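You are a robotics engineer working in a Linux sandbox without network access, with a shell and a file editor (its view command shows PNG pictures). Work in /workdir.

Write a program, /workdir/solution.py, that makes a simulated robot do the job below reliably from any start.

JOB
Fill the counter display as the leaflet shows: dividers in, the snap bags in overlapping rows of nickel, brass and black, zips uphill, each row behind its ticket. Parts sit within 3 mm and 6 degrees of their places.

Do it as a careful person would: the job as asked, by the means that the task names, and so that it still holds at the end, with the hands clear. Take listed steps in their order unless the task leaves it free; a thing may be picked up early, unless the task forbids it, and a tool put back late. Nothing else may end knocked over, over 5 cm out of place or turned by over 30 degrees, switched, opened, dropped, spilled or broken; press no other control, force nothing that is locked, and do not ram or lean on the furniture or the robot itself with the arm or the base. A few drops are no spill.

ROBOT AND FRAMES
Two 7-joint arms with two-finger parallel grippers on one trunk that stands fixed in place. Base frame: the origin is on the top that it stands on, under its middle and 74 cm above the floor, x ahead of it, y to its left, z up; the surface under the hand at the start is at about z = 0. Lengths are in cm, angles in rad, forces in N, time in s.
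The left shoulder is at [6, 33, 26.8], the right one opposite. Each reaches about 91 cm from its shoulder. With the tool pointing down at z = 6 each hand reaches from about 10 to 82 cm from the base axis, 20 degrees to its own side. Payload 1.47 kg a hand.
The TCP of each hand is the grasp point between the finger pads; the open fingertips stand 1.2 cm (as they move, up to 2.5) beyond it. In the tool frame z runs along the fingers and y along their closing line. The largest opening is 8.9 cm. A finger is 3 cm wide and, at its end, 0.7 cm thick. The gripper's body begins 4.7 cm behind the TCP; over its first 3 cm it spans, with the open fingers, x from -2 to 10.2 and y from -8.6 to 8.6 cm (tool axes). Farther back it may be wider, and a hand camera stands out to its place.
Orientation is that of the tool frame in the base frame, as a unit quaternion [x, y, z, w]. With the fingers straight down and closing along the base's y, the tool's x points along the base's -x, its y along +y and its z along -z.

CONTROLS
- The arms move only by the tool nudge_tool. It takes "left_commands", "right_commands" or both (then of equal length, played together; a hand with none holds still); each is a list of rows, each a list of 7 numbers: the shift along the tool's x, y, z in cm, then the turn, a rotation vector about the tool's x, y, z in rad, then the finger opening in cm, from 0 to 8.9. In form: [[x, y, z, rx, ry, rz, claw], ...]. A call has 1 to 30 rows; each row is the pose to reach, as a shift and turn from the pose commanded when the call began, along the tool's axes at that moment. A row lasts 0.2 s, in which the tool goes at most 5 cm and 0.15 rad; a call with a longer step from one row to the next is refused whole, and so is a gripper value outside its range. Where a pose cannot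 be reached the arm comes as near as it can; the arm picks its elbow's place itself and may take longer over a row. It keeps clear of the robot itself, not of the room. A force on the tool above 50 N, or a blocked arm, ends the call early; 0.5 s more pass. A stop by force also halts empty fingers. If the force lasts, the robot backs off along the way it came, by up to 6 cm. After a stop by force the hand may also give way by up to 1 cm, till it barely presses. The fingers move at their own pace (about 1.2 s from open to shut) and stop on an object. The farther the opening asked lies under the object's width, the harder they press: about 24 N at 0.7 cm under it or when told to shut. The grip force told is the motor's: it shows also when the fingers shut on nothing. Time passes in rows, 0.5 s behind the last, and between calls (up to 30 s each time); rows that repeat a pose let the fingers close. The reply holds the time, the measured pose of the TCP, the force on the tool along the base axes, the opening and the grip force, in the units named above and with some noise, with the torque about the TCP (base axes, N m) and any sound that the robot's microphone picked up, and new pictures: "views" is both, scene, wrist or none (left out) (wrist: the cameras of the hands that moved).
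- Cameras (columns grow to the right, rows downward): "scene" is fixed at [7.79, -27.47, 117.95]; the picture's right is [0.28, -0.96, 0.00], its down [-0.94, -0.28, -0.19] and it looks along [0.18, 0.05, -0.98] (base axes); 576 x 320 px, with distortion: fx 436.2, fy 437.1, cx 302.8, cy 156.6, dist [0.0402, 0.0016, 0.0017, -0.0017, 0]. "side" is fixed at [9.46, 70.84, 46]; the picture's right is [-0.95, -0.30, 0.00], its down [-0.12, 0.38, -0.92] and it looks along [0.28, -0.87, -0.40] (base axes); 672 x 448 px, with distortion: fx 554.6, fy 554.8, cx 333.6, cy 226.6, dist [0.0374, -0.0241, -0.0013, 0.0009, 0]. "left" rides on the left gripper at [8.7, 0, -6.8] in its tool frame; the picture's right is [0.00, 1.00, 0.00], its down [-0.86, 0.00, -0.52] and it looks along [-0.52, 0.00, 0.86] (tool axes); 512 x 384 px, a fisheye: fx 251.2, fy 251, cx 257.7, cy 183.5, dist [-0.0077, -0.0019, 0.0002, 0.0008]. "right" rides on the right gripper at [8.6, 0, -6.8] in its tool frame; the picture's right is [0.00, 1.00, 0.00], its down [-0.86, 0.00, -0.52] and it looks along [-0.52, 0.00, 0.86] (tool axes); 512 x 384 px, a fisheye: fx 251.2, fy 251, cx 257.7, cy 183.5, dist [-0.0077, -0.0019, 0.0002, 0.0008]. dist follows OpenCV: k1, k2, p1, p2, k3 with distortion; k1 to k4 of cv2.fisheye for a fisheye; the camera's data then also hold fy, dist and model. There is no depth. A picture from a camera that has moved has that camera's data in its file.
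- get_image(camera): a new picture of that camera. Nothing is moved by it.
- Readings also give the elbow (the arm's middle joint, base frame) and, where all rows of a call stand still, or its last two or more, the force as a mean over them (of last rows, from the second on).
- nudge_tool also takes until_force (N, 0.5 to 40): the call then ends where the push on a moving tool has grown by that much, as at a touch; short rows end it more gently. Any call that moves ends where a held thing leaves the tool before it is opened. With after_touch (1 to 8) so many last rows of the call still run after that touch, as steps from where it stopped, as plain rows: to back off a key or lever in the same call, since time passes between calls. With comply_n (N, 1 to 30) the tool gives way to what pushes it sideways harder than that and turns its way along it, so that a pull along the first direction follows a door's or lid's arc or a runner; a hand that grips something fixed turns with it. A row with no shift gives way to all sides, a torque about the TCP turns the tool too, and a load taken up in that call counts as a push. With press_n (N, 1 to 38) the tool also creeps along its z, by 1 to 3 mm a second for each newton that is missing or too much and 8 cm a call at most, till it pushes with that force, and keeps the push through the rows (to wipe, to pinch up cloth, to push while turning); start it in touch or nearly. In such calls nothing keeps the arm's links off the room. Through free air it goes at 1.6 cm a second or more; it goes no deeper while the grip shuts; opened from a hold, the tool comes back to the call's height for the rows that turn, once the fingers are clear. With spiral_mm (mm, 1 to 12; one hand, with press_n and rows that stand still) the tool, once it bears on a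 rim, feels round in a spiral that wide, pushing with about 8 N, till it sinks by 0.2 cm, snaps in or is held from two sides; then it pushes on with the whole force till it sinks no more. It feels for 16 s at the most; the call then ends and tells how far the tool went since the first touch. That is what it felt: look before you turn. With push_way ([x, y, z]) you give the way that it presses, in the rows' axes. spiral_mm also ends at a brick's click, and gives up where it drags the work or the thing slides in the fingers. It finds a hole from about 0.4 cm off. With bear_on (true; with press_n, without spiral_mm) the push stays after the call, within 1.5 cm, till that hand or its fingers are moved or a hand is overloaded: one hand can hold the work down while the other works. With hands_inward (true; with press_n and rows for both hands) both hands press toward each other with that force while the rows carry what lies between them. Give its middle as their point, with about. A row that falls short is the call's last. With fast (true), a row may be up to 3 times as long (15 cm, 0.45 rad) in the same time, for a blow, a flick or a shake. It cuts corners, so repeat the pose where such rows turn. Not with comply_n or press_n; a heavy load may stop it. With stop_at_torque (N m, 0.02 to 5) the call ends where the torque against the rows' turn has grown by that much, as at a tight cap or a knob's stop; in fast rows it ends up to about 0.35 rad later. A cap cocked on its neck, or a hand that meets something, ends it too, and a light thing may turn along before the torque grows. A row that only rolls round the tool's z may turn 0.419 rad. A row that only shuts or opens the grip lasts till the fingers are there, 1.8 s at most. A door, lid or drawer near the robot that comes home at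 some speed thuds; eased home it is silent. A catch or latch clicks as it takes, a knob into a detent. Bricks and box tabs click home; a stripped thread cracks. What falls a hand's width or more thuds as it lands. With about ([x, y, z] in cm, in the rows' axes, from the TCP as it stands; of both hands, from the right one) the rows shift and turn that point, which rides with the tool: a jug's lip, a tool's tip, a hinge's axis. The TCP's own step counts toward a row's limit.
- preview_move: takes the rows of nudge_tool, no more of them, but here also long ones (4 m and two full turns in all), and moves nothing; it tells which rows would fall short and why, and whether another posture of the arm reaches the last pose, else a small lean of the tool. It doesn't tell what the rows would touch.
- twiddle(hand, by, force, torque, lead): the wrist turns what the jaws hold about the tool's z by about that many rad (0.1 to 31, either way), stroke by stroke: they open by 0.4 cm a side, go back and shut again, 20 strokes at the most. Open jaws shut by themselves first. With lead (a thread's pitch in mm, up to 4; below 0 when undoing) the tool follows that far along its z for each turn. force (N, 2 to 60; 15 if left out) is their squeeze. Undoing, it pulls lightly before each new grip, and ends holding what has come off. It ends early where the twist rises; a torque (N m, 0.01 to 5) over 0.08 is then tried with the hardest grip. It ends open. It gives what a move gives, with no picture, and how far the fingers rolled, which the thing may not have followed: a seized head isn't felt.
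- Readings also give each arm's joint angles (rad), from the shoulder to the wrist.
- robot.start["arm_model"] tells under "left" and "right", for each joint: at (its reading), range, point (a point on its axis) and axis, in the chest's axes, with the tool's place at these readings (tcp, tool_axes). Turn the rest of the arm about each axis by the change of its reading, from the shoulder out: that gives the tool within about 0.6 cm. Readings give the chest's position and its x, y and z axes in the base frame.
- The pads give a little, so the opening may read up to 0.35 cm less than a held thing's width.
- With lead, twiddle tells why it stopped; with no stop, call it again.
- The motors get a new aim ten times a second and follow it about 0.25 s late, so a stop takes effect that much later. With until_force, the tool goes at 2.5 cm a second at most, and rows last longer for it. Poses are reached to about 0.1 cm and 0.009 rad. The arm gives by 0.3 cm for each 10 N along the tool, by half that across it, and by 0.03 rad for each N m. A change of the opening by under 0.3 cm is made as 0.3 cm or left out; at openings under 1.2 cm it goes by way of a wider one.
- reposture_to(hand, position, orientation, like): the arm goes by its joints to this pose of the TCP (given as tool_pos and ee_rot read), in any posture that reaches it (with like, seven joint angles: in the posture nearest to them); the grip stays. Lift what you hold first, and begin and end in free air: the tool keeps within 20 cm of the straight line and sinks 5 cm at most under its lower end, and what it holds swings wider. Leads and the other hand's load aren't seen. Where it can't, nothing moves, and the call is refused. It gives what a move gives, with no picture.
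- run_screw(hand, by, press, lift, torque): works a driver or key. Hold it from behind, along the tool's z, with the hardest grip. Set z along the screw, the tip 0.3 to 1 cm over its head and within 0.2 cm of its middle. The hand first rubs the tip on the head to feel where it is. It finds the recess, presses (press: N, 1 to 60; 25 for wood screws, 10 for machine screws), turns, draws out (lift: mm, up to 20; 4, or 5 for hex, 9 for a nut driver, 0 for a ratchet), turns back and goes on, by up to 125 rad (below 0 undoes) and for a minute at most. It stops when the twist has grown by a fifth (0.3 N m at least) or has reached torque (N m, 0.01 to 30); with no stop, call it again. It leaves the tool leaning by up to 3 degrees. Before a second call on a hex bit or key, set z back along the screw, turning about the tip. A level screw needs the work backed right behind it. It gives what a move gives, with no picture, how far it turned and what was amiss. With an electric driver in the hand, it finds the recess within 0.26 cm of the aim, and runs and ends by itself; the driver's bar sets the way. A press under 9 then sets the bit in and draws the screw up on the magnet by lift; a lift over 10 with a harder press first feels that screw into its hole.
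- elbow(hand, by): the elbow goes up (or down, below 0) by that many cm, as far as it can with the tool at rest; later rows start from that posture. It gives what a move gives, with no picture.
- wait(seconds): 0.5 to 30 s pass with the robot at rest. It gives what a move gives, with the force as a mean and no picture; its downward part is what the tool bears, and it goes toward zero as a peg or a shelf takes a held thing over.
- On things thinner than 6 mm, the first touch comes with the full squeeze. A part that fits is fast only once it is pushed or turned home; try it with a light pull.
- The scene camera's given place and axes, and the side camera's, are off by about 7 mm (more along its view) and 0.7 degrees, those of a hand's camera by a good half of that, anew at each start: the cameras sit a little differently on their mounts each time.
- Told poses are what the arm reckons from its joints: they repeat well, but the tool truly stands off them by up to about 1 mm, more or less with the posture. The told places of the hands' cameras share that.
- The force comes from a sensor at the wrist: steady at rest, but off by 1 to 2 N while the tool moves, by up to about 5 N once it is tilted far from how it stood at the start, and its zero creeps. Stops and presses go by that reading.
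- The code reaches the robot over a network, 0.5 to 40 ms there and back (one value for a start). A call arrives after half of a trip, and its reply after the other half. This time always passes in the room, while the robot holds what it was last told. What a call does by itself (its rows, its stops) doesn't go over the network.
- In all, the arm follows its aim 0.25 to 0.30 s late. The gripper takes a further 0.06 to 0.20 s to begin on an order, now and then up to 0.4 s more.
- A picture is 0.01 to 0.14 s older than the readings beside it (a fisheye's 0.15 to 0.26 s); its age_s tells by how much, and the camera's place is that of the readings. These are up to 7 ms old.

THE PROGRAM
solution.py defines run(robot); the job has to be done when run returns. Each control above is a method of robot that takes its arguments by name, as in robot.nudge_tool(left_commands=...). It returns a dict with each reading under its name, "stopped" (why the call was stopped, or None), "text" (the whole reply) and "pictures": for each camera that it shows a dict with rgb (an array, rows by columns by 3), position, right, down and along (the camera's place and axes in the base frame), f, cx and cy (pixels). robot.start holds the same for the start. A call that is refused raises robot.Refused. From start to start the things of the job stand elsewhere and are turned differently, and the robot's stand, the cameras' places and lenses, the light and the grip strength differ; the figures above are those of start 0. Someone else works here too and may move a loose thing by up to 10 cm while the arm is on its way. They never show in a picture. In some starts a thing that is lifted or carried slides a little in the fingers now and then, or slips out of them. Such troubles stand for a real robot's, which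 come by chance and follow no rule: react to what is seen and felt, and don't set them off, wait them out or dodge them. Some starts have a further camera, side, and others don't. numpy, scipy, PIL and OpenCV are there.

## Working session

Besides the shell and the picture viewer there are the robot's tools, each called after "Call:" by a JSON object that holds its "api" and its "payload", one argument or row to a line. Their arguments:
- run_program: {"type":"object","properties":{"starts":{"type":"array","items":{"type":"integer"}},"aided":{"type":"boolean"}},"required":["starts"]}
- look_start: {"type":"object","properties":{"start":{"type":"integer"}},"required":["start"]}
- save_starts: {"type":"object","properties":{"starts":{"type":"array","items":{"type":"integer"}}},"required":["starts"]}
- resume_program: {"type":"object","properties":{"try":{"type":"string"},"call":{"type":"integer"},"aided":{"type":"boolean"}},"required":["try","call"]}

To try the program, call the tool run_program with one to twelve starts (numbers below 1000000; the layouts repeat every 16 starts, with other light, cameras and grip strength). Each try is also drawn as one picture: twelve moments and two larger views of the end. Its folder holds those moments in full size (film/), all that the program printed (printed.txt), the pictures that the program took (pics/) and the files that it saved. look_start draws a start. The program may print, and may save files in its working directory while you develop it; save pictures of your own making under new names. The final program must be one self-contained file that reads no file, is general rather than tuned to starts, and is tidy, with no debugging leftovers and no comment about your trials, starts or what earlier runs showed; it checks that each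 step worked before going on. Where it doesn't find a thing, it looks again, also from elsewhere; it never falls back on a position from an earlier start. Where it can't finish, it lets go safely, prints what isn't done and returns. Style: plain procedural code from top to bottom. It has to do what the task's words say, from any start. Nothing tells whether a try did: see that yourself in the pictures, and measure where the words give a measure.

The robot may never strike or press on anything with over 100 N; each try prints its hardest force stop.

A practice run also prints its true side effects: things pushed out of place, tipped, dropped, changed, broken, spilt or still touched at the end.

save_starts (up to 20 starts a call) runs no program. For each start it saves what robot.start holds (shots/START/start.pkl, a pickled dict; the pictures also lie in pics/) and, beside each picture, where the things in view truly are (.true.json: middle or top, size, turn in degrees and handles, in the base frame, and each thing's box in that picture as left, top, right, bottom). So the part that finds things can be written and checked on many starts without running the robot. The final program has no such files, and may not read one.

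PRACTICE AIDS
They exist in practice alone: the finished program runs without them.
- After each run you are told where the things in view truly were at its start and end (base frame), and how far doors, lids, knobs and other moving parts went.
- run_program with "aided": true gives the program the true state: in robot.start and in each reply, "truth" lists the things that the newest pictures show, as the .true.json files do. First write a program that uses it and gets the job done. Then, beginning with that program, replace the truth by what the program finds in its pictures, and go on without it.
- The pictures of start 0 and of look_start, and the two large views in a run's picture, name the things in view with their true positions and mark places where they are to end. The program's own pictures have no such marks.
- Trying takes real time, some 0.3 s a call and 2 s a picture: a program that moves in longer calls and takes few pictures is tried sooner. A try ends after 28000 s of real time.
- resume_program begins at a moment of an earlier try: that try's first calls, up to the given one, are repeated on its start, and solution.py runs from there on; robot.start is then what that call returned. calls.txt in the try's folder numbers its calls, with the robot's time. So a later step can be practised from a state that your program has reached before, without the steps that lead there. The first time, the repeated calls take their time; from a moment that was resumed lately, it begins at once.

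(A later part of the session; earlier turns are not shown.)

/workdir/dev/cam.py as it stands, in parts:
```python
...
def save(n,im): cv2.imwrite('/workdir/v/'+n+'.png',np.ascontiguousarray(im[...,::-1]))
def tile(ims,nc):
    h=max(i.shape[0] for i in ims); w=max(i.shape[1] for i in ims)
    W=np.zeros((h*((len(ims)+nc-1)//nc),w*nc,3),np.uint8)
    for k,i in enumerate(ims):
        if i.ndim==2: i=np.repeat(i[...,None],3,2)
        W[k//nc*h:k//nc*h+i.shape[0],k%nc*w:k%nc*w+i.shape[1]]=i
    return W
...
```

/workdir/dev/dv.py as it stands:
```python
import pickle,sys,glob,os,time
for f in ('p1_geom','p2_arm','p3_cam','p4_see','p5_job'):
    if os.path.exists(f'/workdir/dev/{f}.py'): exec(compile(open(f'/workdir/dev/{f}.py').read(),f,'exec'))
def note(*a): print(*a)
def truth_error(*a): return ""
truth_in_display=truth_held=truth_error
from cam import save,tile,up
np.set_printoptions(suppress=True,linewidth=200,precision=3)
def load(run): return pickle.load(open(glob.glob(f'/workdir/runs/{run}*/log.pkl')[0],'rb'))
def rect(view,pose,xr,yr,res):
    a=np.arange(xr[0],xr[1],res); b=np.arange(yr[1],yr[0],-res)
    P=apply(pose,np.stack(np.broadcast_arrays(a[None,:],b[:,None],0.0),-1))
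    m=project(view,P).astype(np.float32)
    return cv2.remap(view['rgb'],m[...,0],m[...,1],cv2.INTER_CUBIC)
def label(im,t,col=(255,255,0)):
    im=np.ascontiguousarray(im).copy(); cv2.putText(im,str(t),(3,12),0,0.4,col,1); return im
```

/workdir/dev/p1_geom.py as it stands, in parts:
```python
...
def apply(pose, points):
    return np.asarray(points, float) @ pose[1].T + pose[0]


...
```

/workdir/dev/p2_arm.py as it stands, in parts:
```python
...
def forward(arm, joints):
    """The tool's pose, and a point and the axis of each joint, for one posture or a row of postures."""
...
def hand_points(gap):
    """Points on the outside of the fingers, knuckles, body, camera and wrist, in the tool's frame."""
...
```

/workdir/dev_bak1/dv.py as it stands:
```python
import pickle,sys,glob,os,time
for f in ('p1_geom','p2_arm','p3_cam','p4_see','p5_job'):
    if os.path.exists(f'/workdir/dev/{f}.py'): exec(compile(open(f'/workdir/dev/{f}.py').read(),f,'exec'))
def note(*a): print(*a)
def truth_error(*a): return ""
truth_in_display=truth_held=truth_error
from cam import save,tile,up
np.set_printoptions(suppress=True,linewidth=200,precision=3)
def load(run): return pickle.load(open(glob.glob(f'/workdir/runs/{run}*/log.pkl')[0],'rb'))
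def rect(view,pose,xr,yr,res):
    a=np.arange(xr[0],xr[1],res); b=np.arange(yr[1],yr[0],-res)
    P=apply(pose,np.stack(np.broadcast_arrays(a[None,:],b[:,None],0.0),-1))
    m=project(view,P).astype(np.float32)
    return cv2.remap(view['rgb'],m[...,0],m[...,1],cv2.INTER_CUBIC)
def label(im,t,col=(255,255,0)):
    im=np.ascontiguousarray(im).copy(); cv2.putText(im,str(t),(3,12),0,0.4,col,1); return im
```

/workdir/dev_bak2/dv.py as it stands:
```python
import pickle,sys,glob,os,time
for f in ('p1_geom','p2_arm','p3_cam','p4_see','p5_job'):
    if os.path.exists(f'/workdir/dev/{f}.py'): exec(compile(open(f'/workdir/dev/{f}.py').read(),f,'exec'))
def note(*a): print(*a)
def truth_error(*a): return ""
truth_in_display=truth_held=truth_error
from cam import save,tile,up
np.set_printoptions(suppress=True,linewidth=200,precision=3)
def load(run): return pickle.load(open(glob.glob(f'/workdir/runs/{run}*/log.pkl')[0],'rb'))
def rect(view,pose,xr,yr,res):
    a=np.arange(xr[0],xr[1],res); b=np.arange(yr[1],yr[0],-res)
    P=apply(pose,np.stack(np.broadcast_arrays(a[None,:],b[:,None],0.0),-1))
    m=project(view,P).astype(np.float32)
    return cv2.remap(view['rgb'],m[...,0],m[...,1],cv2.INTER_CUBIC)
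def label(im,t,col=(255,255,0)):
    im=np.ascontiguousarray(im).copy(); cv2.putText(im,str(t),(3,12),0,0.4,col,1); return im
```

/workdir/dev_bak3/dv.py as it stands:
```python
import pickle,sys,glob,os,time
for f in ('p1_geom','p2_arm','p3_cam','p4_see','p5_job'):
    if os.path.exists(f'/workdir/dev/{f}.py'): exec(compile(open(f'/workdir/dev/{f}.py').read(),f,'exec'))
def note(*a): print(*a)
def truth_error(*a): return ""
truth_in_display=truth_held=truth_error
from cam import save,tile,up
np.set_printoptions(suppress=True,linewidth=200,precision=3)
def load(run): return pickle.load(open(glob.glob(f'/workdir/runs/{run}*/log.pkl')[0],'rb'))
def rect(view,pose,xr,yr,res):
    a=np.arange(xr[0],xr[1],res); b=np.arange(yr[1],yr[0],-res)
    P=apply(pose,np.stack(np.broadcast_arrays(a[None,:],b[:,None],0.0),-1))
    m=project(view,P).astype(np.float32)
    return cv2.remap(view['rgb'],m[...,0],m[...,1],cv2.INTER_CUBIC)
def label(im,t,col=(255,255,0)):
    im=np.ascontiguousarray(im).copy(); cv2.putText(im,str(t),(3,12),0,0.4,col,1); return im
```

```bash
cd /workdir && grep -n "" runs/022_start35/notes.txt | sed -n '150,230p' | cut -c1-200; echo; for s in 22 31 28; do echo == $s; grep -E "SETBACK|SLIP|REFUSED|insert failed|TEXT|calibrated|stands high|held|misfit|spiral" runs/022_start$s/notes.txt | cut -c1-170; done
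```

```text
150:[31|334] brass bag at [23.07 31.32  0.00] plan ('left', array([ 0.00, -0.19, -0.98]), array([ 1.71, -0.64, -1.30,  2.65,  2.50, -1.00, -2.22]))
151:[32|340]   pile 0.56 [22.97 31.33  0.00] err [-0.05 -1.04] -1.5
152:[32|347]   gripped 4.76 25.5 [0.1, -0.2, 0.8]
153:[32|350] REFUSED reposture_to it found no way there; nothing moved [-1.49 -0.68  1.21  2.63 -2.52 -1.09  2.29] [ 0.24  0.29 -1.23  2.24 -2.50 -0.82  1.57] [33.38 54.59 12.51]
154:[33|356]   display 0.96 [27.67 55.52  0.03] -99.16
155:[33|360]   lower short 0.00 [-0.4, 0.0, 0.3]
156:[34|364]   display 1.00 [27.67 55.51  0.03] -99.19
157:[34|364]   misfit 0.54 [-0.20  0.70 -0.00] [ 0.00 -0.00  2.00] TRUE [-0.05  6.58  3.20] yaw 0 tilt 22
158:[34|364] guesses black bag ['0.89 (17,27)', '0.88 (14,83)', '0.83 (42,92)', '0.66 (6,21)', '0.63 (18,75)']
159:[34|364]   route 2 [ 1.59  0.77 -1.48  2.45 -2.50 -1.22 -0.80]
160:[35|370]   pile 0.68 [17.05 26.44  0.00] err [ 0.03 -0.98] -0.5
161:[35|370]   flap 0.001 0.066 shine 0.41
162:[35|370] black bag at [17.05 26.44  0.00] plan ('left', array([ 0.00, -0.19, -0.98]), array([ 1.96, -0.76, -1.10,  2.80,  2.50, -1.02, -1.96]))
163:[35|371]   route 2 [-0.99 -0.69  1.09  2.80 -2.50 -1.02  2.35]
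164:[35|373] REFUSED reposture_to it found no way there; nothing moved [ 1.34  0.45 -1.25  2.43 -2.53 -1.17 -0.36] [-0.99 -0.69  1.09  2.80 -2.50 -1.02  2.35] [17.47 26.31 10.29]
165:[35|375] REFUSED reposture_to it found no way there; nothing moved [ 0.19 -0.12 -0.10  2.62 -2.52 -1.09  1.00] [-0.99 -0.69  1.09  2.80 -2.50 -1.02  2.35] [17.47 26.31 10.29]
166:[35|376] REFUSED reposture_to it found no way there; nothing moved [-0.40 -0.41  0.50  2.71 -2.51 -1.06  1.68] [-0.99 -0.69  1.09  2.80 -2.50 -1.02  2.35] [17.47 26.31 10.29]
167:[35|376] REFUSED reposture_to it found no way there; nothing moved [-0.40 -0.41  0.50  2.71 -2.51 -1.06  1.68] [-0.69 -0.55  0.79  2.76 -2.50 -1.04  2.02] [18.84 21.90 13.67]
168:[35|378] REFUSED reposture_to it found no way there; nothing moved [-0.47 -0.45  0.64  2.73 -2.61 -0.97  2.18] [-0.99 -0.69  1.09  2.80 -2.50 -1.02  2.35] [17.47 26.31 10.29]
169:[35|378] REFUSED reposture_to it found no way there; nothing moved [-0.47 -0.45  0.64  2.73 -2.61 -0.97  2.18] [-0.73 -0.57  0.87  2.77 -2.55 -0.99  2.27] [18.52 23.77 12.33]
170:[35|379] REFUSED reposture_to it found no way there; nothing moved [-0.41 -0.41  0.66  2.74 -2.72 -0.90  2.53] [-0.99 -0.69  1.09  2.80 -2.50 -1.02  2.35] [17.47 26.31 10.29]
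171:[35|379] REFUSED reposture_to it found no way there; nothing moved [-0.41 -0.41  0.66  2.74 -2.72 -0.90  2.53] [-0.70 -0.55  0.87  2.77 -2.61 -0.96  2.44] [18.19 24.78 11.84]
172:[35|380] REFUSED reposture_to it found no way there; nothing moved [-0.38 -0.41  0.66  2.75 -2.77 -0.88  2.69] [-0.99 -0.69  1.09  2.80 -2.50 -1.02  2.35] [17.47 26.31 10.29]
173:[35|380] REFUSED reposture_to it found no way there; nothing moved [-0.38 -0.41  0.66  2.75 -2.77 -0.88  2.69] [-0.68 -0.55  0.87  2.78 -2.64 -0.95  2.52] [17.89 25.30 11.65]
174:[35|381] REFUSED reposture_to it found no way there; nothing moved [-0.30 -0.38  0.62  2.75 -2.83 -0.87  2.83] [-0.99 -0.69  1.09  2.80 -2.50 -1.02  2.35] [17.47 26.31 10.29]
175:[35|381] REFUSED reposture_to it found no way there; nothing moved [-0.30 -0.38  0.62  2.75 -2.83 -0.87  2.83] [-0.64 -0.54  0.86  2.78 -2.67 -0.94  2.59] [17.64 25.52 11.66]
176:[35|382] REFUSED reposture_to it found no way there; nothing moved [-0.31 -0.39  0.64  2.75 -2.84 -0.88  2.86] [-0.99 -0.69  1.09  2.80 -2.50 -1.02  2.35] [17.47 26.31 10.29]
177:[35|382] REFUSED reposture_to it found no way there; nothing moved [-0.31 -0.39  0.64  2.75 -2.84 -0.88  2.86] [-0.65 -0.54  0.86  2.78 -2.67 -0.95  2.61] [17.49 25.69 11.67]
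178:[35|382] REFUSED reposture_to it found no way there; nothing moved [-0.32 -0.40  0.65  2.75 -2.84 -0.88  2.88] [-0.99 -0.69  1.09  2.80 -2.50 -1.02  2.35] [17.47 26.31 10.29]
179:[35|382] REFUSED reposture_to it found no way there; nothing moved [-0.32 -0.40  0.65  2.75 -2.84 -0.88  2.88] [-0.65 -0.54  0.87  2.78 -2.67 -0.95  2.62] [17.40 25.74 11.66]
180:[35|383] REFUSED reposture_to it found no way there; nothing moved [-0.33 -0.39  0.65  2.75 -2.84 -0.88  2.89] [-0.99 -0.69  1.09  2.80 -2.50 -1.02  2.35] [17.47 26.31 10.29]
181:[35|383] REFUSED reposture_to it found no way there; nothing moved [-0.33 -0.39  0.65  2.75 -2.84 -0.88  2.89] [-0.66 -0.54  0.87  2.78 -2.67 -0.95  2.62] [17.32 25.75 11.65]
182:[35|384] REFUSED reposture_to it found no way there; nothing moved [-0.33 -0.39  0.65  2.75 -2.84 -0.88  2.89] [-0.99 -0.69  1.09  2.80 -2.50 -1.02  2.35] [17.47 26.31 10.29]
183:[35|384] REFUSED reposture_to it found no way there; nothing moved [-0.33 -0.39  0.65  2.75 -2.84 -0.88  2.89] [-0.66 -0.54  0.87  2.78 -2.67 -0.95  2.62] [17.31 25.78 11.65]
184:[35|385] REFUSED reposture_to it found no way there; nothing moved [-0.33 -0.39  0.65  2.75 -2.84 -0.88  2.89] [-0.99 -0.69  1.09  2.80 -2.50 -1.02  2.35] [17.47 26.31 10.29]
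185:[35|385] REFUSED reposture_to it found no way there; nothing moved [-0.33 -0.39  0.65  2.75 -2.84 -0.88  2.89] [-0.66 -0.54  0.87  2.78 -2.67 -0.95  2.62] [17.31 25.78 11.65]
186:[35|385] REFUSED reposture_to it found no way there; nothing moved [-0.33 -0.39  0.65  2.75 -2.84 -0.88  2.89] [-0.99 -0.69  1.09  2.80 -2.50 -1.02  2.35] [17.47 26.31 10.29]
187:[35|385] REFUSED reposture_to it found no way there; nothing moved [-0.33 -0.39  0.65  2.75 -2.84 -0.88  2.89] [-0.66 -0.54  0.87  2.78 -2.67 -0.95  2.62] [17.31 25.78 11.65]
188:[35|386] REFUSED reposture_to it found no way there; nothing moved [-0.33 -0.39  0.65  2.75 -2.84 -0.88  2.89] [-0.99 -0.69  1.09  2.80 -2.50 -1.02  2.35] [17.47 26.31 10.29]
189:[35|386] REFUSED reposture_to it found no way there; nothing moved [-0.33 -0.39  0.65  2.75 -2.84 -0.88  2.89] [-0.66 -0.54  0.87  2.78 -2.67 -0.95  2.62] [17.31 25.78 11.65]
190:[35|387] REFUSED reposture_to it found no way there; nothing moved [-0.33 -0.39  0.65  2.75 -2.84 -0.88  2.89] [-0.99 -0.69  1.09  2.80 -2.50 -1.02  2.35] [17.47 26.31 10.29]
191:[35|387] REFUSED reposture_to it found no way there; nothing moved [-0.33 -0.39  0.65  2.75 -2.84 -0.88  2.89] [-0.66 -0.54  0.87  2.78 -2.67 -0.95  2.62] [17.31 25.78 11.65]
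192:[35|388] REFUSED reposture_to it found no way there; nothing moved [-0.33 -0.39  0.65  2.75 -2.84 -0.88  2.89] [-0.99 -0.69  1.09  2.80 -2.50 -1.02  2.35] [17.47 26.31 10.29]
193:[35|388] REFUSED reposture_to it found no way there; nothing moved [-0.33 -0.39  0.65  2.75 -2.84 -0.88  2.89] [-0.66 -0.54  0.87  2.78 -2.67 -0.95  2.62] [17.31 25.78 11.65]
194:[35|388] REFUSED reposture_to it found no way there; nothing moved [-0.33 -0.39  0.65  2.75 -2.84 -0.88  2.89] [-0.99 -0.69  1.09  2.80 -2.50 -1.02  2.35] [17.47 26.31 10.29]
195:[35|388] REFUSED reposture_to it found no way there; nothing moved [-0.33 -0.39  0.65  2.75 -2.84 -0.88  2.89] [-0.66 -0.54  0.87  2.78 -2.67 -0.95  2.62] [17.31 25.78 11.65]
196:[35|389] REFUSED reposture_to it found no way there; nothing moved [-0.33 -0.39  0.65  2.75 -2.84 -0.88  2.89] [-0.99 -0.69  1.09  2.80 -2.50 -1.02  2.35] [17.47 26.31 10.29]
197:[35|389] REFUSED reposture_to it found no way there; nothing moved [-0.33 -0.39  0.65  2.75 -2.84 -0.88  2.89] [-0.66 -0.54  0.87  2.78 -2.67 -0.95  2.62] [17.31 25.78 11.65]
198:[35|390] REFUSED reposture_to it found no way there; nothing moved [-0.33 -0.39  0.65  2.75 -2.84 -0.88  2.89] [-0.99 -0.69  1.09  2.80 -2.50 -1.02  2.35] [17.47 26.31 10.29]
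199:[35|390] REFUSED reposture_to it found no way there; nothing moved [-0.33 -0.39  0.65  2.75 -2.84 -0.88  2.89] [-0.66 -0.54  0.87  2.78 -2.67 -0.95  2.62] [17.31 25.78 11.65]
200:[35|391] REFUSED reposture_to it found no way there; nothing moved [-0.33 -0.39  0.65  2.75 -2.84 -0.88  2.89] [-0.99 -0.69  1.09  2.80 -2.50 -1.02  2.35] [17.47 26.31 10.29]
201:[35|391] REFUSED reposture_to it found no way there; nothing moved [-0.33 -0.39  0.65  2.75 -2.84 -0.88  2.89] [-0.66 -0.54  0.87  2.78 -2.67 -0.95  2.62] [17.31 25.78 11.65]
202:[35|391] REFUSED reposture_to it found no way there; nothing moved [-0.33 -0.39  0.65  2.75 -2.84 -0.88  2.89] [-0.99 -0.69  1.09  2.80 -2.50 -1.02  2.35] [17.47 26.31 10.29]
203:[35|391] REFUSED reposture_to it found no way there; nothing moved [-0.33 -0.39  0.65  2.75 -2.84 -0.88  2.89] [-0.66 -0.54  0.87  2.78 -2.67 -0.95  2.62] [17.31 25.78 11.65]
204:[35|392] REFUSED reposture_to it found no way there; nothing moved [-0.33 -0.39  0.65  2.75 -2.84 -0.88  2.89] [-0.99 -0.69  1.09  2.80 -2.50 -1.02  2.35] [17.47 26.31 10.29]
205:[35|392] REFUSED reposture_to it found no way there; nothing moved [-0.33 -0.39  0.65  2.75 -2.84 -0.88  2.89] [-0.66 -0.54  0.87  2.78 -2.67 -0.95  2.62] [17.31 25.78 11.65]
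206:[35|393] REFUSED reposture_to it found no way there; nothing moved [-0.33 -0.39  0.65  2.75 -2.84 -0.88  2.89] [-0.99 -0.69  1.09  2.80 -2.50 -1.02  2.35] [17.47 26.31 10.29]
207:[35|393] REFUSED reposture_to it found no way there; nothing moved [-0.33 -0.39  0.65  2.75 -2.84 -0.88  2.89] [-0.66 -0.54  0.87  2.78 -2.67 -0.95  2.62] [17.31 25.78 11.65]
208:[35|394] REFUSED reposture_to it found no way there; nothing moved [-0.33 -0.39  0.65  2.75 -2.84 -0.88  2.89] [-0.99 -0.69  1.09  2.80 -2.50 -1.02  2.35] [17.47 26.31 10.29]
209:[35|394] REFUSED reposture_to it found no way there; nothing moved [-0.33 -0.39  0.65  2.75 -2.84 -0.88  2.89] [-0.66 -0.54  0.87  2.78 -2.67 -0.95  2.62] [17.31 25.78 11.65]
210:[35|394] REFUSED reposture_to it found no way there; nothing moved [-0.33 -0.39  0.65  2.75 -2.84 -0.88  2.89] [-0.99 -0.69  1.09  2.80 -2.50 -1.02  2.35] [17.47 26.31 10.29]
211:[35|394] REFUSED reposture_to it found no way there; nothing moved [-0.33 -0.39  0.65  2.75 -2.84 -0.88  2.89] [-0.66 -0.54  0.87  2.78 -2.67 -0.95  2.62] [17.31 25.78 11.65]
212:[35|395] REFUSED reposture_to it found no way there; nothing moved [-0.33 -0.39  0.65  2.75 -2.84 -0.88  2.89] [-0.99 -0.69  1.09  2.80 -2.50 -1.02  2.35] [17.47 26.31 10.29]
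213:[35|395] REFUSED reposture_to it found no way there; nothing moved [-0.33 -0.39  0.65  2.75 -2.84 -0.88  2.89] [-0.66 -0.54  0.87  2.78 -2.67 -0.95  2.62] [17.31 25.78 11.65]
214:[35|396] REFUSED reposture_to it found no way there; nothing moved [-0.33 -0.39  0.65  2.75 -2.84 -0.88  2.89] [-0.99 -0.69  1.09  2.80 -2.50 -1.02  2.35] [17.47 26.31 10.29]
215:[35|396] REFUSED reposture_to it found no way there; nothing moved [-0.33 -0.39  0.65  2.75 -2.84 -0.88  2.89] [-0.66 -0.54  0.87  2.78 -2.67 -0.95  2.62] [17.31 25.78 11.65]
216:[35|397] REFUSED reposture_to it found no way there; nothing moved [-0.33 -0.39  0.65  2.75 -2.84 -0.88  2.89] [-0.99 -0.69  1.09  2.80 -2.50 -1.02  2.35] [17.47 26.31 10.29]
217:[35|397] REFUSED reposture_to it found no way there; nothing moved [-0.33 -0.39  0.65  2.75 -2.84 -0.88  2.89] [-0.66 -0.54  0.87  2.78 -2.67 -0.95  2.62] [17.31 25.78 11.65]
218:[35|397] REFUSED reposture_to it found no way there; nothing moved [-0.33 -0.39  0.65  2.75 -2.84 -0.88  2.89] [-0.99 -0.69  1.09  2.80 -2.50 -1.02  2.35] [17.47 26.31 10.29]
219:[35|397] REFUSED reposture_to it found no way there; nothing moved [-0.33 -0.39  0.65  2.75 -2.84 -0.88  2.89] [-0.66 -0.54  0.87  2.78 -2.67 -0.95  2.62] [17.31 25.78 11.65]
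220:[35|398] REFUSED reposture_to it found no way there; nothing moved [-0.33 -0.39  0.65  2.75 -2.84 -0.88  2.89] [-0.99 -0.69  1.09  2.80 -2.50 -1.02  2.35] [17.47 26.31 10.29]
221:[35|398] REFUSED reposture_to it found no way there; nothing moved [-0.33 -0.39  0.65  2.75 -2.84 -0.88  2.89] [-0.66 -0.54  0.87  2.78 -2.67 -0.95  2.62] [17.31 25.78 11.65]
222:[35|399] REFUSED reposture_to it found no way there; nothing moved [-0.33 -0.39  0.65  2.75 -2.84 -0.88  2.89] [-0.99 -0.69  1.09  2.80 -2.50 -1.02  2.35] [17.47 26.31 10.29]
223:[35|399] REFUSED reposture_to it found no way there; nothing moved [-0.33 -0.39  0.65  2.75 -2.84 -0.88  2.89] [-0.66 -0.54  0.87  2.78 -2.67 -0.95  2.62] [17.31 25.78 11.65]
224:[35|400] REFUSED reposture_to it found no way there; nothing moved [-0.33 -0.39  0.65  2.75 -2.84 -0.88  2.89] [-0.99 -0.69  1.09  2.80 -2.50 -1.02  2.35] [17.47 26.31 10.29]
225:[35|400] REFUSED reposture_to it found no way there; nothing moved [-0.33 -0.39  0.65  2.75 -2.84 -0.88  2.89] [-0.66 -0.54  0.87  2.78 -2.67 -0.95  2.62] [17.31 25.78 11.65]
226:[35|400] REFUSED reposture_to it found no way there; nothing moved [-0.33 -0.39  0.65  2.75 -2.84 -0.88  2.89] [-0.99 -0.69  1.09  2.80 -2.50 -1.02  2.35] [17.47 26.31 10.29]
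227:[35|400] REFUSED reposture_to it found no way there; nothing moved [-0.33 -0.39  0.65  2.75 -2.84 -0.88  2.89] [-0.66 -0.54  0.87  2.78 -2.67 -0.95  2.62] [17.31 25.78 11.65]
228:[35|401] REFUSED reposture_to it found no way there; nothing moved [-0.33 -0.39  0.65  2.75 -2.84 -0.88  2.89] [-0.99 -0.69  1.09  2.80 -2.50 -1.02  2.35] [17.47 26.31 10.29]
229:[35|401] REFUSED reposture_to it found no way there; nothing moved [-0.33 -0.39  0.65  2.75 -2.84 -0.88  2.89] [-0.66 -0.54  0.87  2.78 -2.67 -0.95  2.62] [17.31 25.78 11.65]
230:[35|402] REFUSED reposture_to it found no way there; nothing moved [-0.33 -0.39  0.65  2.75 -2.84 -0.88  2.89] [-0.99 -0.69  1.09  2.80 -2.50 -1.02  2.35] [17.47 26.31 10.29]

== 22
[6|36] calibrated right 2 [-0.51  0.24 -1.11 -0.00 -0.00  0.00] [ 32.94 -18.03   0.00] -89.62116358984431
[9|56]   held 0.96 26 [-0.01  0.00  0.00] [ 0.00  0.03 -0.22] 0.28 TRUE [0.03 0.05 0.05] tilt 0
[10|58]   held 0.96 26 [-0.01  0.00  0.00] [ 0.00  0.03 -0.21] 0.28 TRUE [-0.03 -0.03  0.03] tilt 0
[10|70]   stands high by -0.01
[11|73]   misfit 1.00 [-0.03 -0.05  0.00] [-0.05 -0.02 -0.11] TRUE [-4.09  0.93  2.90] yaw -179 tilt 0
[14|92]   held 1.00 27 [0.02 0.00 0.00] [ 0.00  0.02 -0.26] 0.28 TRUE [ 0.01 -0.02 -0.00] tilt 0
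[15|95]   held 1.00 27 [0.02 0.01 0.00] [ 0.00  0.03 -0.20] 0.28 TRUE [ 0.00 -0.00  0.08] tilt 0
[15|107]   stands high by -0.00
[16|110]   misfit 1.00 [ 0.01 -0.04 -0.00] [-0.02  0.01  0.06] TRUE [4.11 0.87 2.90] yaw -179 tilt 0
[20|141]   misfit 0.63 [0.10 0.45 0.00] [ 0.00 -0.00 -1.00] TRUE [-8.14  6.58  3.20] yaw -1 tilt 22
[24|170]   misfit 0.53 [-0.05  0.60  0.00] [0.00 0.00 1.00] TRUE [-0.05  6.50  3.20] yaw 1 tilt 23
[28|206]   misfit 0.59 [-0.20  0.55  0.00] [-0.00  0.00 -3.00] TRUE [8.26 6.53 3.20] yaw 0 tilt 22
[30|231] REFUSED reposture_to it found no way there; nothing moved [-0.79 -0.25  0.36  2.44  1.08  0.10 -0.91] [-0.22  0.30  1.24  2.23  2.50 -0.80 -1.71] [32.83 -9.69 12
[30|231] REFUSED reposture_to it found no way there; nothing moved [-0.79 -0.25  0.36  2.44  1.08  0.10 -0.91] [-0.51  0.03  0.80  2.34  1.79 -0.35 -1.31] [ 55.89 -33.79 
[32|245]   misfit 0.49 [ 0.25 -0.30 -0.00] [0.00 0.00 3.00] TRUE [-8.29  0.77  3.20] yaw 1 tilt 22
[37|303]   misfit 0.53 [-0.10  0.75  0.00] [ 0.00  0.00 -2.00] TRUE [0.01 0.70 3.20] yaw 1 tilt 22
[39|326] REFUSED reposture_to it found no way there; nothing moved [ 1.19 -0.13  0.10  2.51  0.25  0.85  1.04] [ 1.54 -0.36 -0.98  2.56  2.50 -0.71 -2.11] [ 32.99 -26.27 
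[39|329] REFUSED reposture_to it found no way there; nothing moved [ 1.33 -0.24 -0.40  2.53  1.39  0.08 -0.55] [ 1.54 -0.36 -0.98  2.56  2.50 -0.71 -2.11] [ 32.99 -26.27 
[39|329] REFUSED reposture_to it found no way there; nothing moved [ 1.33 -0.24 -0.40  2.53  1.39  0.08 -0.55] [ 1.43 -0.30 -0.69  2.55  1.94 -0.32 -1.33] [ 44.08 -13.95 
[41|342]   misfit 0.46 [ 0.15 -0.20 -0.00] [0.00 0.00 3.00] TRUE [8.21 0.74 3.20] yaw -0 tilt 23
[45|371]   misfit 0.50 [0.05 0.30 0.00] [0.00 0.00 3.00] TRUE [-8.23 -5.05  3.20] yaw 1 tilt 22
[47|385] REFUSED reposture_to it found no way there; nothing moved [ 1.37  0.64 -0.91  1.63 -0.83  0.20  1.12] [ 2.01  0.65 -0.85  1.72 -2.50 -0.85  2.79] [12.88 15.00 10
[47|387] REFUSED reposture_to it found no way there; nothing moved [ 1.70  0.65 -0.89  1.68 -1.66 -0.33  1.95] [ 2.01  0.65 -0.85  1.72 -2.50 -0.85  2.79] [12.88 15.00 10
[47|389] REFUSED reposture_to it found no way there; nothing moved [ 1.87  0.65 -0.89  1.72 -2.06 -0.58  2.35] [ 2.01  0.65 -0.85  1.72 -2.50 -0.85  2.79] [12.88 15.00 10
[50|418]   misfit 0.59 [-0.00  0.65  0.00] [-0.00  0.00  1.00] TRUE [-0.03 -5.00  3.20] yaw 1 tilt 22
[52|439] REFUSED reposture_to it found no way there; nothing moved [ 0.98  0.55  0.10  1.59  0.31  1.15 -2.10] [-1.09 -0.57  1.06  2.61 -2.50 -0.91 -0.53] [ 27.49 -26.35 
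[52|442] REFUSED reposture_to it found no way there; nothing moved [ 0.05 -0.01  0.47  2.10 -1.10  0.12 -1.31] [-1.09 -0.57  1.06  2.61 -2.50 -0.91 -0.53] [ 27.49 -26.35 
[52|442] REFUSED reposture_to it found no way there; nothing moved [ 0.05 -0.01  0.47  2.10 -1.10  0.12 -1.31] [-0.52 -0.29  0.77  2.36 -1.80 -0.39 -0.92] [47.77 -6.57 27
[54|456]   misfit 0.47 [-0.25  0.25  0.00] [-0.00 -0.00  1.00] TRUE [ 8.33 -5.12  3.20] yaw 0 tilt 21
[54|456] REFUSED reposture_to it found no way there; nothing moved [-1.24 -0.81  1.08  2.62 -2.34 -1.10 -0.75] [-1.32 -0.51  0.71  2.68 -2.50 -0.71 -0.78] [ 30.02 -40.28 
[57|476]   held 1.00 3 [-0.03 -0.00 -0.00] [ 0.00 -0.00  0.01] 0.2 TRUE [-0.02 -0.04 -0.06] tilt 0
[58|479]   held 1.00 3 [-0.00  0.01  0.00] [-0.01 -0.00 -0.08] 0.2 TRUE [-0.06 -0.04 -0.02] tilt 0
[58|483] STOP nudge_tool stopped in row 2 (right hand): it sank and bears again, or is held from two sides; the commanded pose is now the measured one
[58|483]   spiral [ 0.09 -0.08 -1.04] 3.8000000000000114
[58|493]   stands high by -0.02
[59|496]   misfit 1.00 [0.00 0.01 0.00] [-0.00  0.00 -0.08] TRUE [  0.12 -10.50   2.40] yaw 1 tilt 0
[62|508] SETBACK the black ticket is no longer where it was
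[64|523] REFUSED reposture_to it found no way there; nothing moved [-0.55 -0.40  0.01  2.73  0.01  0.81  1.02] [ 1.68 -0.70 -0.89  2.75  2.50 -0.99 -0.26] [ 20.82 -26.36 
[64|526] REFUSED reposture_to it found no way there; nothing moved [ 0.56 -0.55 -0.44  2.73  1.27 -0.08  0.36] [ 1.68 -0.70 -0.89  2.75  2.50 -0.99 -0.26] [ 20.82 -26.36 
[64|526] REFUSED reposture_to it found no way there; nothing moved [ 0.56 -0.55 -0.44  2.73  1.27 -0.08  0.36] [ 1.12 -0.62 -0.66  2.74  1.89 -0.53  0.05] [ 41.90 -29.72 
[65|531]   held 1.00 4 [ 0.07 -0.00 -0.00] [-0.01 -0.00 -0.01] 0.2 TRUE [ 0.04 -0.01 -0.02] tilt 0
[66|533]   held 1.00 4 [ 0.08  0.00 -0.00] [-0.03 -0.00  0.03] 0.2 TRUE [ 0.08  0.03 -0.04] tilt 0
[66|543]   stands high by 0.01
[67|546]   misfit 0.80 [ 0.00  0.43 -0.01] [-0.11 -0.00 -0.60] TRUE [  8.36 -10.43   2.40] yaw -0 tilt 0
[70|568] STOP nudge_tool stopped in row 3 (right hand): the held thing left the tool; the commanded pose is now the measured one
[70|570] SETBACK the nickel ticket slipped out of the fingers
[70|570] SLIP nickel ticket tool [ 32.91 -56.87   6.65] lifts 14
[73|592]   held 0.75 3 [-0.44  0.18  0.00] [ 0.02  0.00 -1.22] 0.2 TRUE [-0.18 -0.02 -0.22] tilt 0
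[74|594]   held 1.00 4 [-0.12  0.04 -0.47] [-0.02 -0.00 -0.30] 0.2 TRUE [-0.19  0.05 -0.17] tilt 0
[74|598]   spiral [-0.15 -0.61 -1.05] 18.200000000000045
[74|623]   stands high by -0.01
[75|626]   misfit 1.00 [-0.00 -0.00 -0.00] [ 0.00  0.00 -0.20] TRUE [ -8.20 -10.50   2.40] yaw -0 tilt 0
== 31
[6|27] calibrated right 4 [-0.23  0.16  0.13  0.00  0.00  0.00] [ 36.55 -20.16   0.00] 14.415915191880563
[9|50]   held 1.00 27 [-0.02  0.03  0.00] [-0.00  0.02 -0.11] 0.29 TRUE [ 0.08 -0.01  0.02] tilt 0
[10|52]   held 1.00 27 [-0.02  0.03  0.00] [-0.00  0.02 -0.13] 0.29 TRUE [ 0.06 -0.05  0.08] tilt 0
[10|64]   stands high by 0.00
[11|67]   misfit 1.00 [-0.00 -0.00 -0.00] [ 0.05 -0.00  0.14] TRUE [4.08 1.01 2.90] yaw 0 tilt 0
[14|86]   held 0.93 25 [-0.03  0.04  0.00] [-0.00  0.03  0.00] 0.29 TRUE [ 0.03 -0.04  0.04] tilt 0
[15|88]   held 0.89 24 [-0.03  0.03  0.00] [-0.00  0.03 -0.01] 0.29 TRUE [-0.02 -0.04  0.09] tilt 0
[15|100]   stands high by -0.01
[16|103]   misfit 1.00 [ 0.00  0.01 -0.00] [0.11 0.00 0.02] TRUE [-4.21  0.88  2.90] yaw 1 tilt 0
[20|131]   misfit 0.73 [0.00 0.50 0.00] [-0.00  0.00  1.00] TRUE [-8.25  6.45  3.20] yaw -0 tilt 22
[24|161]   misfit 0.56 [-0.15  0.70  0.00] [ 0.00 -0.00  1.00] TRUE [-0.09  6.52  3.20] yaw 1 tilt 22
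[28|193]   misfit 0.59 [0.10 0.15 0.00] [0.00 0.00 1.00] TRUE [8.18 6.58 3.20] yaw -0 tilt 22
[32|225]   misfit 0.57 [0.10 0.05 0.00] [ 0.00  0.00 -1.00] TRUE [-8.29  0.70  3.20] yaw -1 tilt 22
[36|261]   misfit 0.54 [-0.10  0.70  0.00] [-0.00 -0.00  1.00] TRUE [-0.02  0.73  3.20] yaw -0 tilt 22
[41|299]   misfit 0.50 [0.05 0.50 0.00] [-0.00  0.00 -1.00] TRUE [8.13 0.71 3.20] yaw -0 tilt 22
[45|337]   misfit 0.46 [-0.20  0.35 -0.00] [-0.00  0.00  1.00] TRUE [-8.33 -5.09  3.20] yaw 1 tilt 23
[49|368]   misfit 0.58 [-0.15  0.55 -0.00] [-0.00 -0.00 -3.00] TRUE [ 0.04 -5.07  3.20] yaw -0 tilt 22
[53|403]   misfit 0.48 [ 0.25  0.35 -0.00] [0.00 0.00 1.00] TRUE [ 8.19 -5.10  3.20] yaw -0 tilt 22
[56|423]   held 1.00 4 [-0.03 -0.02  0.00] [-0.01 -0.00 -0.13] 0.2 TRUE [0.02 0.00 0.02] tilt 0
[57|425]   held 1.00 4 [ 0.02 -0.02 -0.00] [-0.01 -0.00 -0.14] 0.2 TRUE [-0.01 -0.01 -0.02] tilt 0
[57|435]   stands high by -0.00
[58|438]   misfit 1.00 [-0.00  0.00 -0.00] [-0.00 -0.00 -0.01] TRUE [ -0.01 -10.53   2.40] yaw -0 tilt 0
[62|459]   held 1.00 4 [-0.07 -0.02  0.00] [-0.01 -0.00 -0.14] 0.2 TRUE [-0.07  0.00  0.02] tilt 0
[63|461]   held 1.00 4 [-0.04 -0.02  0.00] [-0.01 -0.00 -0.12] 0.2 TRUE [-0.11 -0.01  0.01] tilt 0
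[63|473]   stands high by 0.00
[64|476]   misfit 0.00 [0.00 0.00 0.00] [0.00 0.00 0.00] TRUE [  8.15 -10.54   2.40] yaw -0 tilt 0
[68|499]   held 1.00 4 [-0.08  0.01  0.00] [-0.04 -0.00  0.09] 0.2 TRUE [-0.05 -0.00 -0.01] tilt 0
[69|501]   held 1.00 4 [-0.07  0.03  0.00] [-0.02 -0.00  0.22] 0.2 TRUE [-0.06  0.01  0.01] tilt 0
[69|511]   stands high by -0.01
[70|514]   misfit 1.00 [ 0.00  0.04 -0.00] [-0.01 -0.01 -0.64] TRUE [ -8.24 -10.56   2.40] yaw -1 tilt 0
== 28
[6|31] calibrated right 4 [ 0.11  0.10 -0.57 -0.00 -0.00 -0.00] [ 38.93 -17.66   0.00] 86.77850595060595
[9|54]   held 1.00 27 [ 0.04  0.02 -0.00] [-0.00 -0.00 -0.30] 0.28 TRUE [ 0.05  0.03 -0.05] tilt 0
[10|56]   held 1.00 27 [ 0.04  0.02 -0.00] [-0.00  0.00 -0.28] 0.28 TRUE [ 0.03  0.01 -0.04] tilt 0
[10|69]   stands high by -0.01
[11|72]   misfit 1.00 [-0.07  0.02  0.00] [ 0.10 -0.05 -0.03] TRUE [4.05 0.93 2.90] yaw 0 tilt 0
[14|92]   held 1.00 27 [ 0.05  0.02 -0.00] [-0.00 -0.01 -0.27] 0.28 TRUE [ 0.02  0.01 -0.10] tilt 0
[15|94]   held 1.00 27 [ 0.05  0.02 -0.00] [-0.00 -0.01 -0.30] 0.28 TRUE [ 0.11 -0.03 -0.04] tilt 0
[15|106]   stands high by -0.03
[16|110]   misfit 1.00 [-0.10  0.01  0.01] [-0.10 -0.07 -0.10] TRUE [-4.06  0.88  2.90] yaw 0 tilt 0
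[20|142]   misfit 0.66 [-0.20  0.60 -0.00] [ 0.00 -0.00 -1.00] TRUE [-8.27  6.55  3.20] yaw 1 tilt 22
[22|162] SETBACK the fingers missed the brass bag
[26|190]   misfit 0.44 [ 0.10  0.75 -0.00] [-0.00 -0.00 -1.00] TRUE [0.03 6.61 3.20] yaw 0 tilt 22
[30|225]   misfit 0.58 [0.10 0.15 0.00] [ 0.00 -0.00  3.00] TRUE [8.13 6.58 3.20] yaw 0 tilt 22
[34|254]   misfit 0.47 [-0.25  0.50  0.00] [-0.00  0.00  1.00] TRUE [-8.25  0.75  3.20] yaw 0 tilt 22
[37|298] REFUSED reposture_to it found no way there; nothing moved [ 1.48 -0.58 -0.50  2.85  2.54 -0.87 -1.36] [ 0.39 -0.07  0.00  2.41  0.10  0.98  0.38] [ 39.03 -17.63 
[37|298] REFUSED reposture_to it found no way there; nothing moved [ 1.48 -0.58 -0.50  2.85  2.54 -0.87 -1.36] [ 0.93 -0.32 -0.25  2.63  1.32  0.06 -0.49] [44.83 -8.01 22
[37|299] REFUSED reposture_to it found no way there; nothing moved [ 1.21 -0.44 -0.38  2.73  1.95 -0.41 -0.95] [ 0.93 -0.32 -0.25  2.63  1.32  0.06 -0.49] [44.83 -8.01 22
[39|313]   misfit 0.47 [-0.05  0.65  0.00] [ 0.00  0.00 -1.00] TRUE [-0.04  0.70  3.20] yaw 0 tilt 22
[43|349]   misfit 0.53 [0.10 0.10 0.00] [0.00 0.00 3.00] TRUE [8.27 0.76 3.20] yaw 0 tilt 22
[47|377]   misfit 0.48 [ 0.30  0.35 -0.00] [-0.00  0.00  1.00] TRUE [-8.22 -5.08  3.20] yaw 1 tilt 23
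[50|400] SETBACK the fingers missed the brass bag
[52|409] REFUSED reposture_to it found no way there; nothing moved [ 0.96  0.53  0.07  1.56  0.50  1.16 -1.89] [ 1.29  0.66  0.00  1.46  0.16  1.15 -2.32] [19.91 25.45 10
[53|420] TEXT right hand out of reach, approached as far as the arm can: row 3 (row 3: the arm would meet the other arm; short by 0.5 cm and 0.0 rad)
[53|421] TEXT right hand out of reach, approached as far as the arm can: row 1 (row 1: the arm would meet the other arm; short by 1.7 cm and 0.0 rad)
[55|435]   misfit 0.56 [-0.05  0.60  0.00] [-0.00 -0.00  1.00] TRUE [-0.01 -5.01  3.20] yaw 1 tilt 23
[59|468]   misfit 0.56 [ 0.10 -0.05  0.00] [0.00 0.00 3.00] TRUE [ 8.20 -5.05  3.20] yaw 0 tilt 22
[62|491]   held 1.00 4 [ 0.00 -0.02 -0.00] [ 0.00  0.00 -0.13] 0.2 TRUE [ 0.06 -0.04  0.06] tilt 0
[63|493]   held 1.00 4 [-0.00 -0.02  0.00] [ 0.01  0.00 -0.14] 0.2 TRUE [ 0.01  0.01 -0.02] tilt 0
[63|498] STOP nudge_tool stopped in row 2 (right hand): it sank and bears again, or is held from two sides; the commanded pose is now the measured one
[63|498]   spiral [ 0.18 -0.14 -0.97] 8.600000000000023
[63|512]   stands high by -0.02
[64|515]   misfit 1.00 [-0.00 -0.04 -0.00] [ 0.01  0.00 -0.01] TRUE [  0.05 -10.52   2.40] yaw 1 tilt 0
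[67|527] SETBACK the black ticket is no longer where it was
[69|534] SETBACK the black ticket is no longer where it was
[71|541] SETBACK the black ticket is no longer where it was
[73|549] SETBACK the black ticket is no longer where it was
[75|556] SETBACK the black ticket is no longer where it was
[77|564] SETBACK the black ticket is no longer where it was
[79|570] SETBACK the black ticket is no longer where it was
```

```bash
cd /workdir/dev && cat > t20.py <<'E'
exec(open('dv.py').read())
L=load('022_start28')
ims=[]
for i in (66,67,69,75):
    ims.append(label(L[i]['view']['rgb'],i))
save('a',tile(ims,2))
E
python3 t20.py
```

```text
(no output)
```

View /workdir/v/a.png

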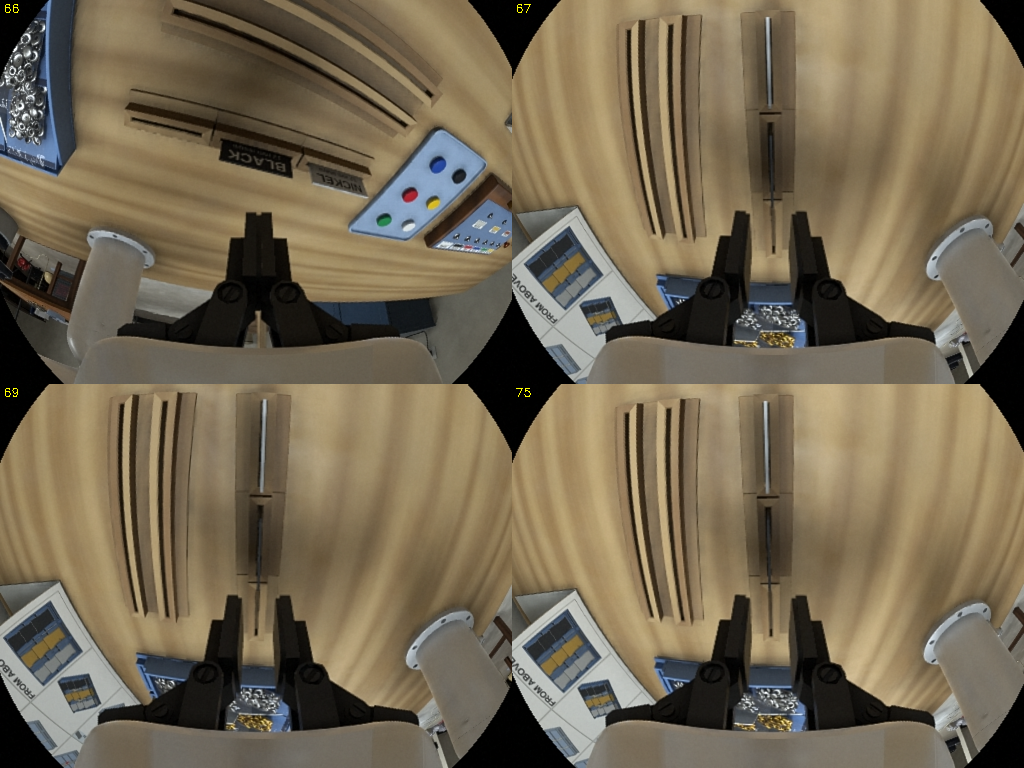

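```bash
cd /workdir; ls runs/022_start35 | head; awk '$0 ~ /14[4-9]\.|15[0-9]\./' runs/022_start35/calls.txt | head -20 | cut -c1-260
```

```text
calls.txt
film
film.png
log.pkl
notes.txt
pics
printed.txt
solution.py
st.pkl
111 144.5 s nudge_tool
112 144.5 s preview_move
113 144.5 s preview_move
114 145.9 s reposture_to
115 150.2 s reposture_to
116 152.2 s nudge_tool
117 154.7 s reposture_to
118 155.8 s nudge_tool
119 157.1 s reposture_to
```

View /workdir/runs/022_start35/film.png

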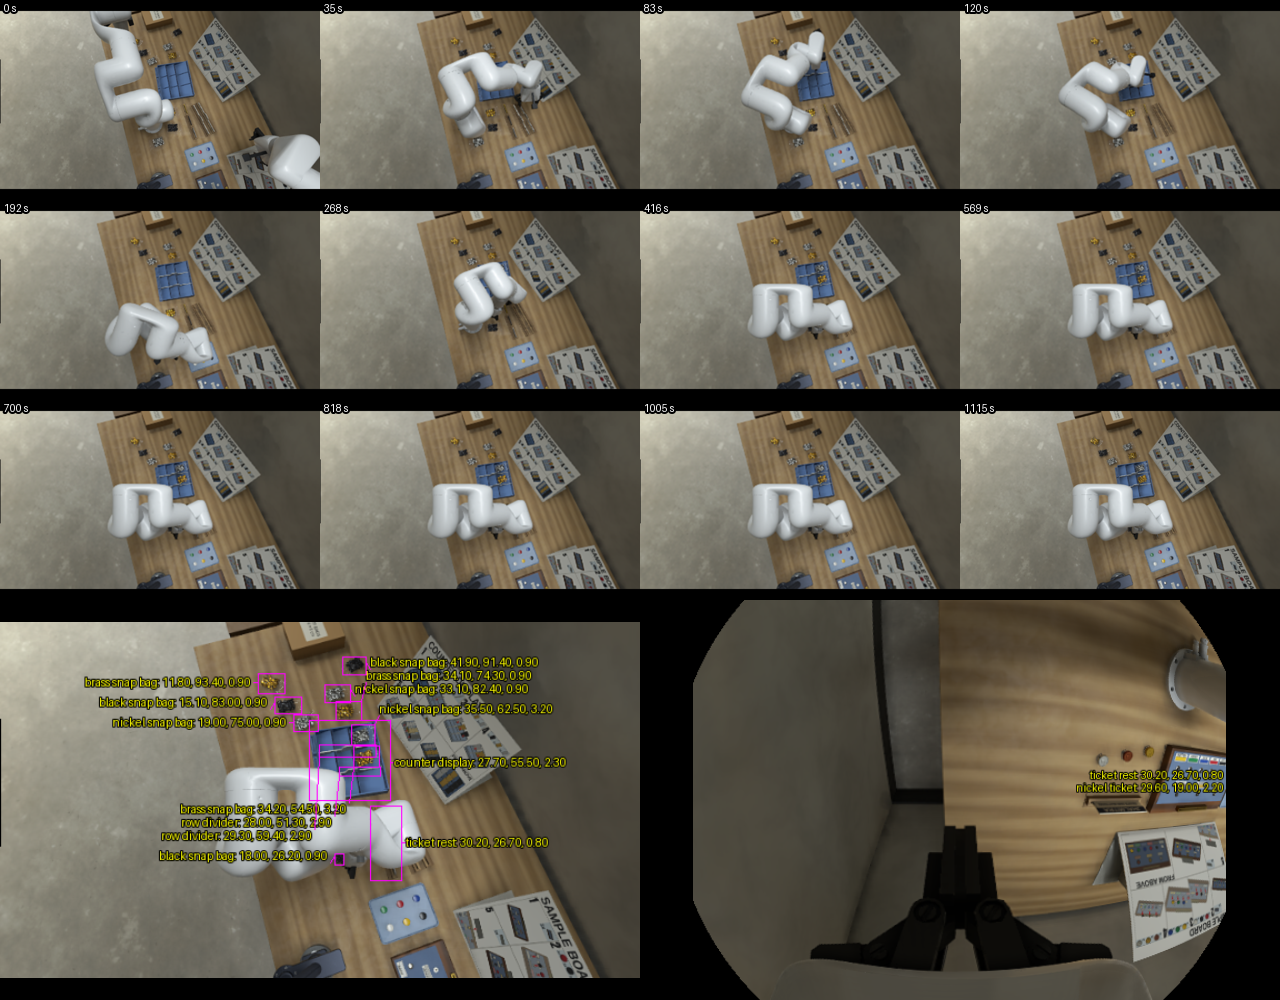

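```bash
cd /workdir/dev && cat > t21.py <<'E'
exec(open('dv.py').read())
from scipy.spatial import HalfspaceIntersection
st=pickle.load(open('/workdir/runs/022_start35/st.pkl','rb'))
s=st['tall'][-1]
for s in st['tall']:
    # bbox by LP-ish
    from scipy.optimize import linprog
    bb=[]
    for i in range(3):
        c=np.eye(3)[i]
        bb.append((linprog(c,s[:,:3],-s[:,3],bounds=(None,None)).fun,-linprog(-c,s[:,:3],-s[:,3],bounds=(None,None)).fun))
    print(np.array(bb).round(1).tolist())
arm=st['arms']['left']
print(arm['points'],arm['axes'],arm['zero'],arm['range'],arm['base'])
for q in ([-1.64,-0.76,1.11,2.79,-2.50,-1.01,1.95],[-0.99,-0.69,1.09,2.80,-2.50,-1.02,2.35],[-0.33,-0.39,0.65,2.75,-2.84,-0.88,2.89],[1.71,-0.64,-1.30,2.65,2.50,-1.00,-2.22],[-1.05,-0.69,1.39,2.68,-2.33,-1.22,-0.30],[-0.21,-0.68,1.10,2.80,-2.50,-1.15,2.68]):
    pose,piv,ax=forward(arm,np.array(q))
    print(q,pose[0],pose[1][:,2],pose[1][:,0]); print('  r',np.hypot(*(piv-arm['base'])[:,:2].T),'z',piv[:,2])
    P=apply(pose,hand_points(6.8)); r=np.hypot(*(P-arm['base'])[:,:2].T); print('  hand r',r.min(),P[r.argmin()], hand_points(6.8)[r.argmin()])
E
python3 t21.py
```

```text
[[42.7, 72.9], [30.8, 79.3], [0.0, 27.5]]
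[[20.0, 100.0], [-104.7, 0.3], [0.0, 28.0]]
[[20.0, 100.0], [110.3, 215.3], [0.0, 28.0]]
[[67.6, 79.6], [-46.1, -34.1], [0.0, 61.8]]
[[ 5.99 33.   26.81]
 [ 5.99 33.   26.81]
 [ 5.55 25.45 55.12]
 [ 5.68 30.52 56.48]
 [ 6.6  65.45 60.03]
 [ 6.6  65.45 60.03]
 [ 6.81 73.05 50.33]] [[ 0.     0.    -1.   ]
 [-0.998  0.058  0.   ]
 [ 0.015  0.258 -0.966]
 [-1.     0.027 -0.008]
 [-0.028 -0.992  0.121]
 [-1.     0.028 -0.   ]
 [-0.    -0.     1.   ]] [-1.513 -0.261 -0.032  1.953 -0.008  1.449  1.599] [[-3.054  3.054]
 [-2.025  2.059]
 [-3.054  3.054]
 [-0.052  3.159]
 [-3.054  3.054]
 [-1.658  3.107]
 [-3.054  3.054]] [ 5.99 33.    0.  ]
[-1.64, -0.76, 1.11, 2.79, -2.5, -1.01, 1.95] [19.501 35.975 10.33 ] [-0.183  0.017 -0.983] [ 0.982 -0.055 -0.183]
  r [ 0.     0.    20.186 19.089 23.197 23.197 16.48 ] z [26.81  26.81  48.051 49.661 34.124 34.124 25.054]
  hand r 11.504631991226999 [17.446 31.946  8.713] [-1.5    4.15   1.896]
[-0.99, -0.69, 1.09, 2.8, -2.5, -1.02, 2.35] [17.596 26.263 10.366] [-0.181  0.051 -0.982] [ 0.941 -0.283 -0.188]
  r [ 0.     0.    18.651 17.418 23.052 23.052 16.166] z [26.81  26.81  49.411 50.959 33.592 33.592 25.079]
  hand r 11.26978399798571 [17.035 30.759  8.773] [-1.5   -4.15   1.896]
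[-0.33, -0.39, 0.65, 2.75, -2.84, -0.88, 2.89] [17.557 25.755 11.732] [-0.14   0.039 -0.989] [ 0.944 -0.297 -0.145]
  r [ 0.     0.    11.139  7.942 24.115 24.115 15.752] z [26.81  26.81  53.913 55.506 35.078 35.078 26.553]
  hand r 11.437333056199536 [15.404 26.505 27.226] [ -4.5   0.  -15. ]
[1.71, -0.64, -1.3, 2.65, 2.5, -1.0, -2.22] [23.364 31.463 10.242] [-0.192  0.014 -0.981] [ 0.98  -0.045 -0.193]
  r [ 0.     0.    17.498 17.136 27.577 27.577 20.334] z [26.81  26.81  50.315 51.16  33.543 33.543 24.94 ]
  hand r 15.919887452396122 [21.834 31.45  25.828] [ -4.5   0.  -15. ]
[-1.05, -0.69, 1.39, 2.68, -2.33, -1.22, -0.3] [15.28  18.39  11.065] [-0.355 -0.023 -0.935] [-0.932 -0.068  0.356]
  r [ 0.     0.    18.651 18.658 27.111 27.111 20.406] z [26.81  26.81  49.411 50.014 31.558 31.558 25.068]
  hand r 11.49996427319819 [15.021 25.88  15.475] [ 1.3    7.5   -4.204]
[-0.21, -0.68, 1.1, 2.8, -2.5, -1.15, 2.68] [ 6.357 20.742 11.903] [-0.224  0.202 -0.953] [ 0.703 -0.644 -0.302]
  r [ 0.     0.    18.424 17.226 23.116 23.116 15.74 ] z [26.81  26.81  49.596 51.096 33.369 33.369 26.182]
  hand r 8.026325019811363 [ 7.678 25.153 10.538] [-1.5   -4.15   1.896]
```

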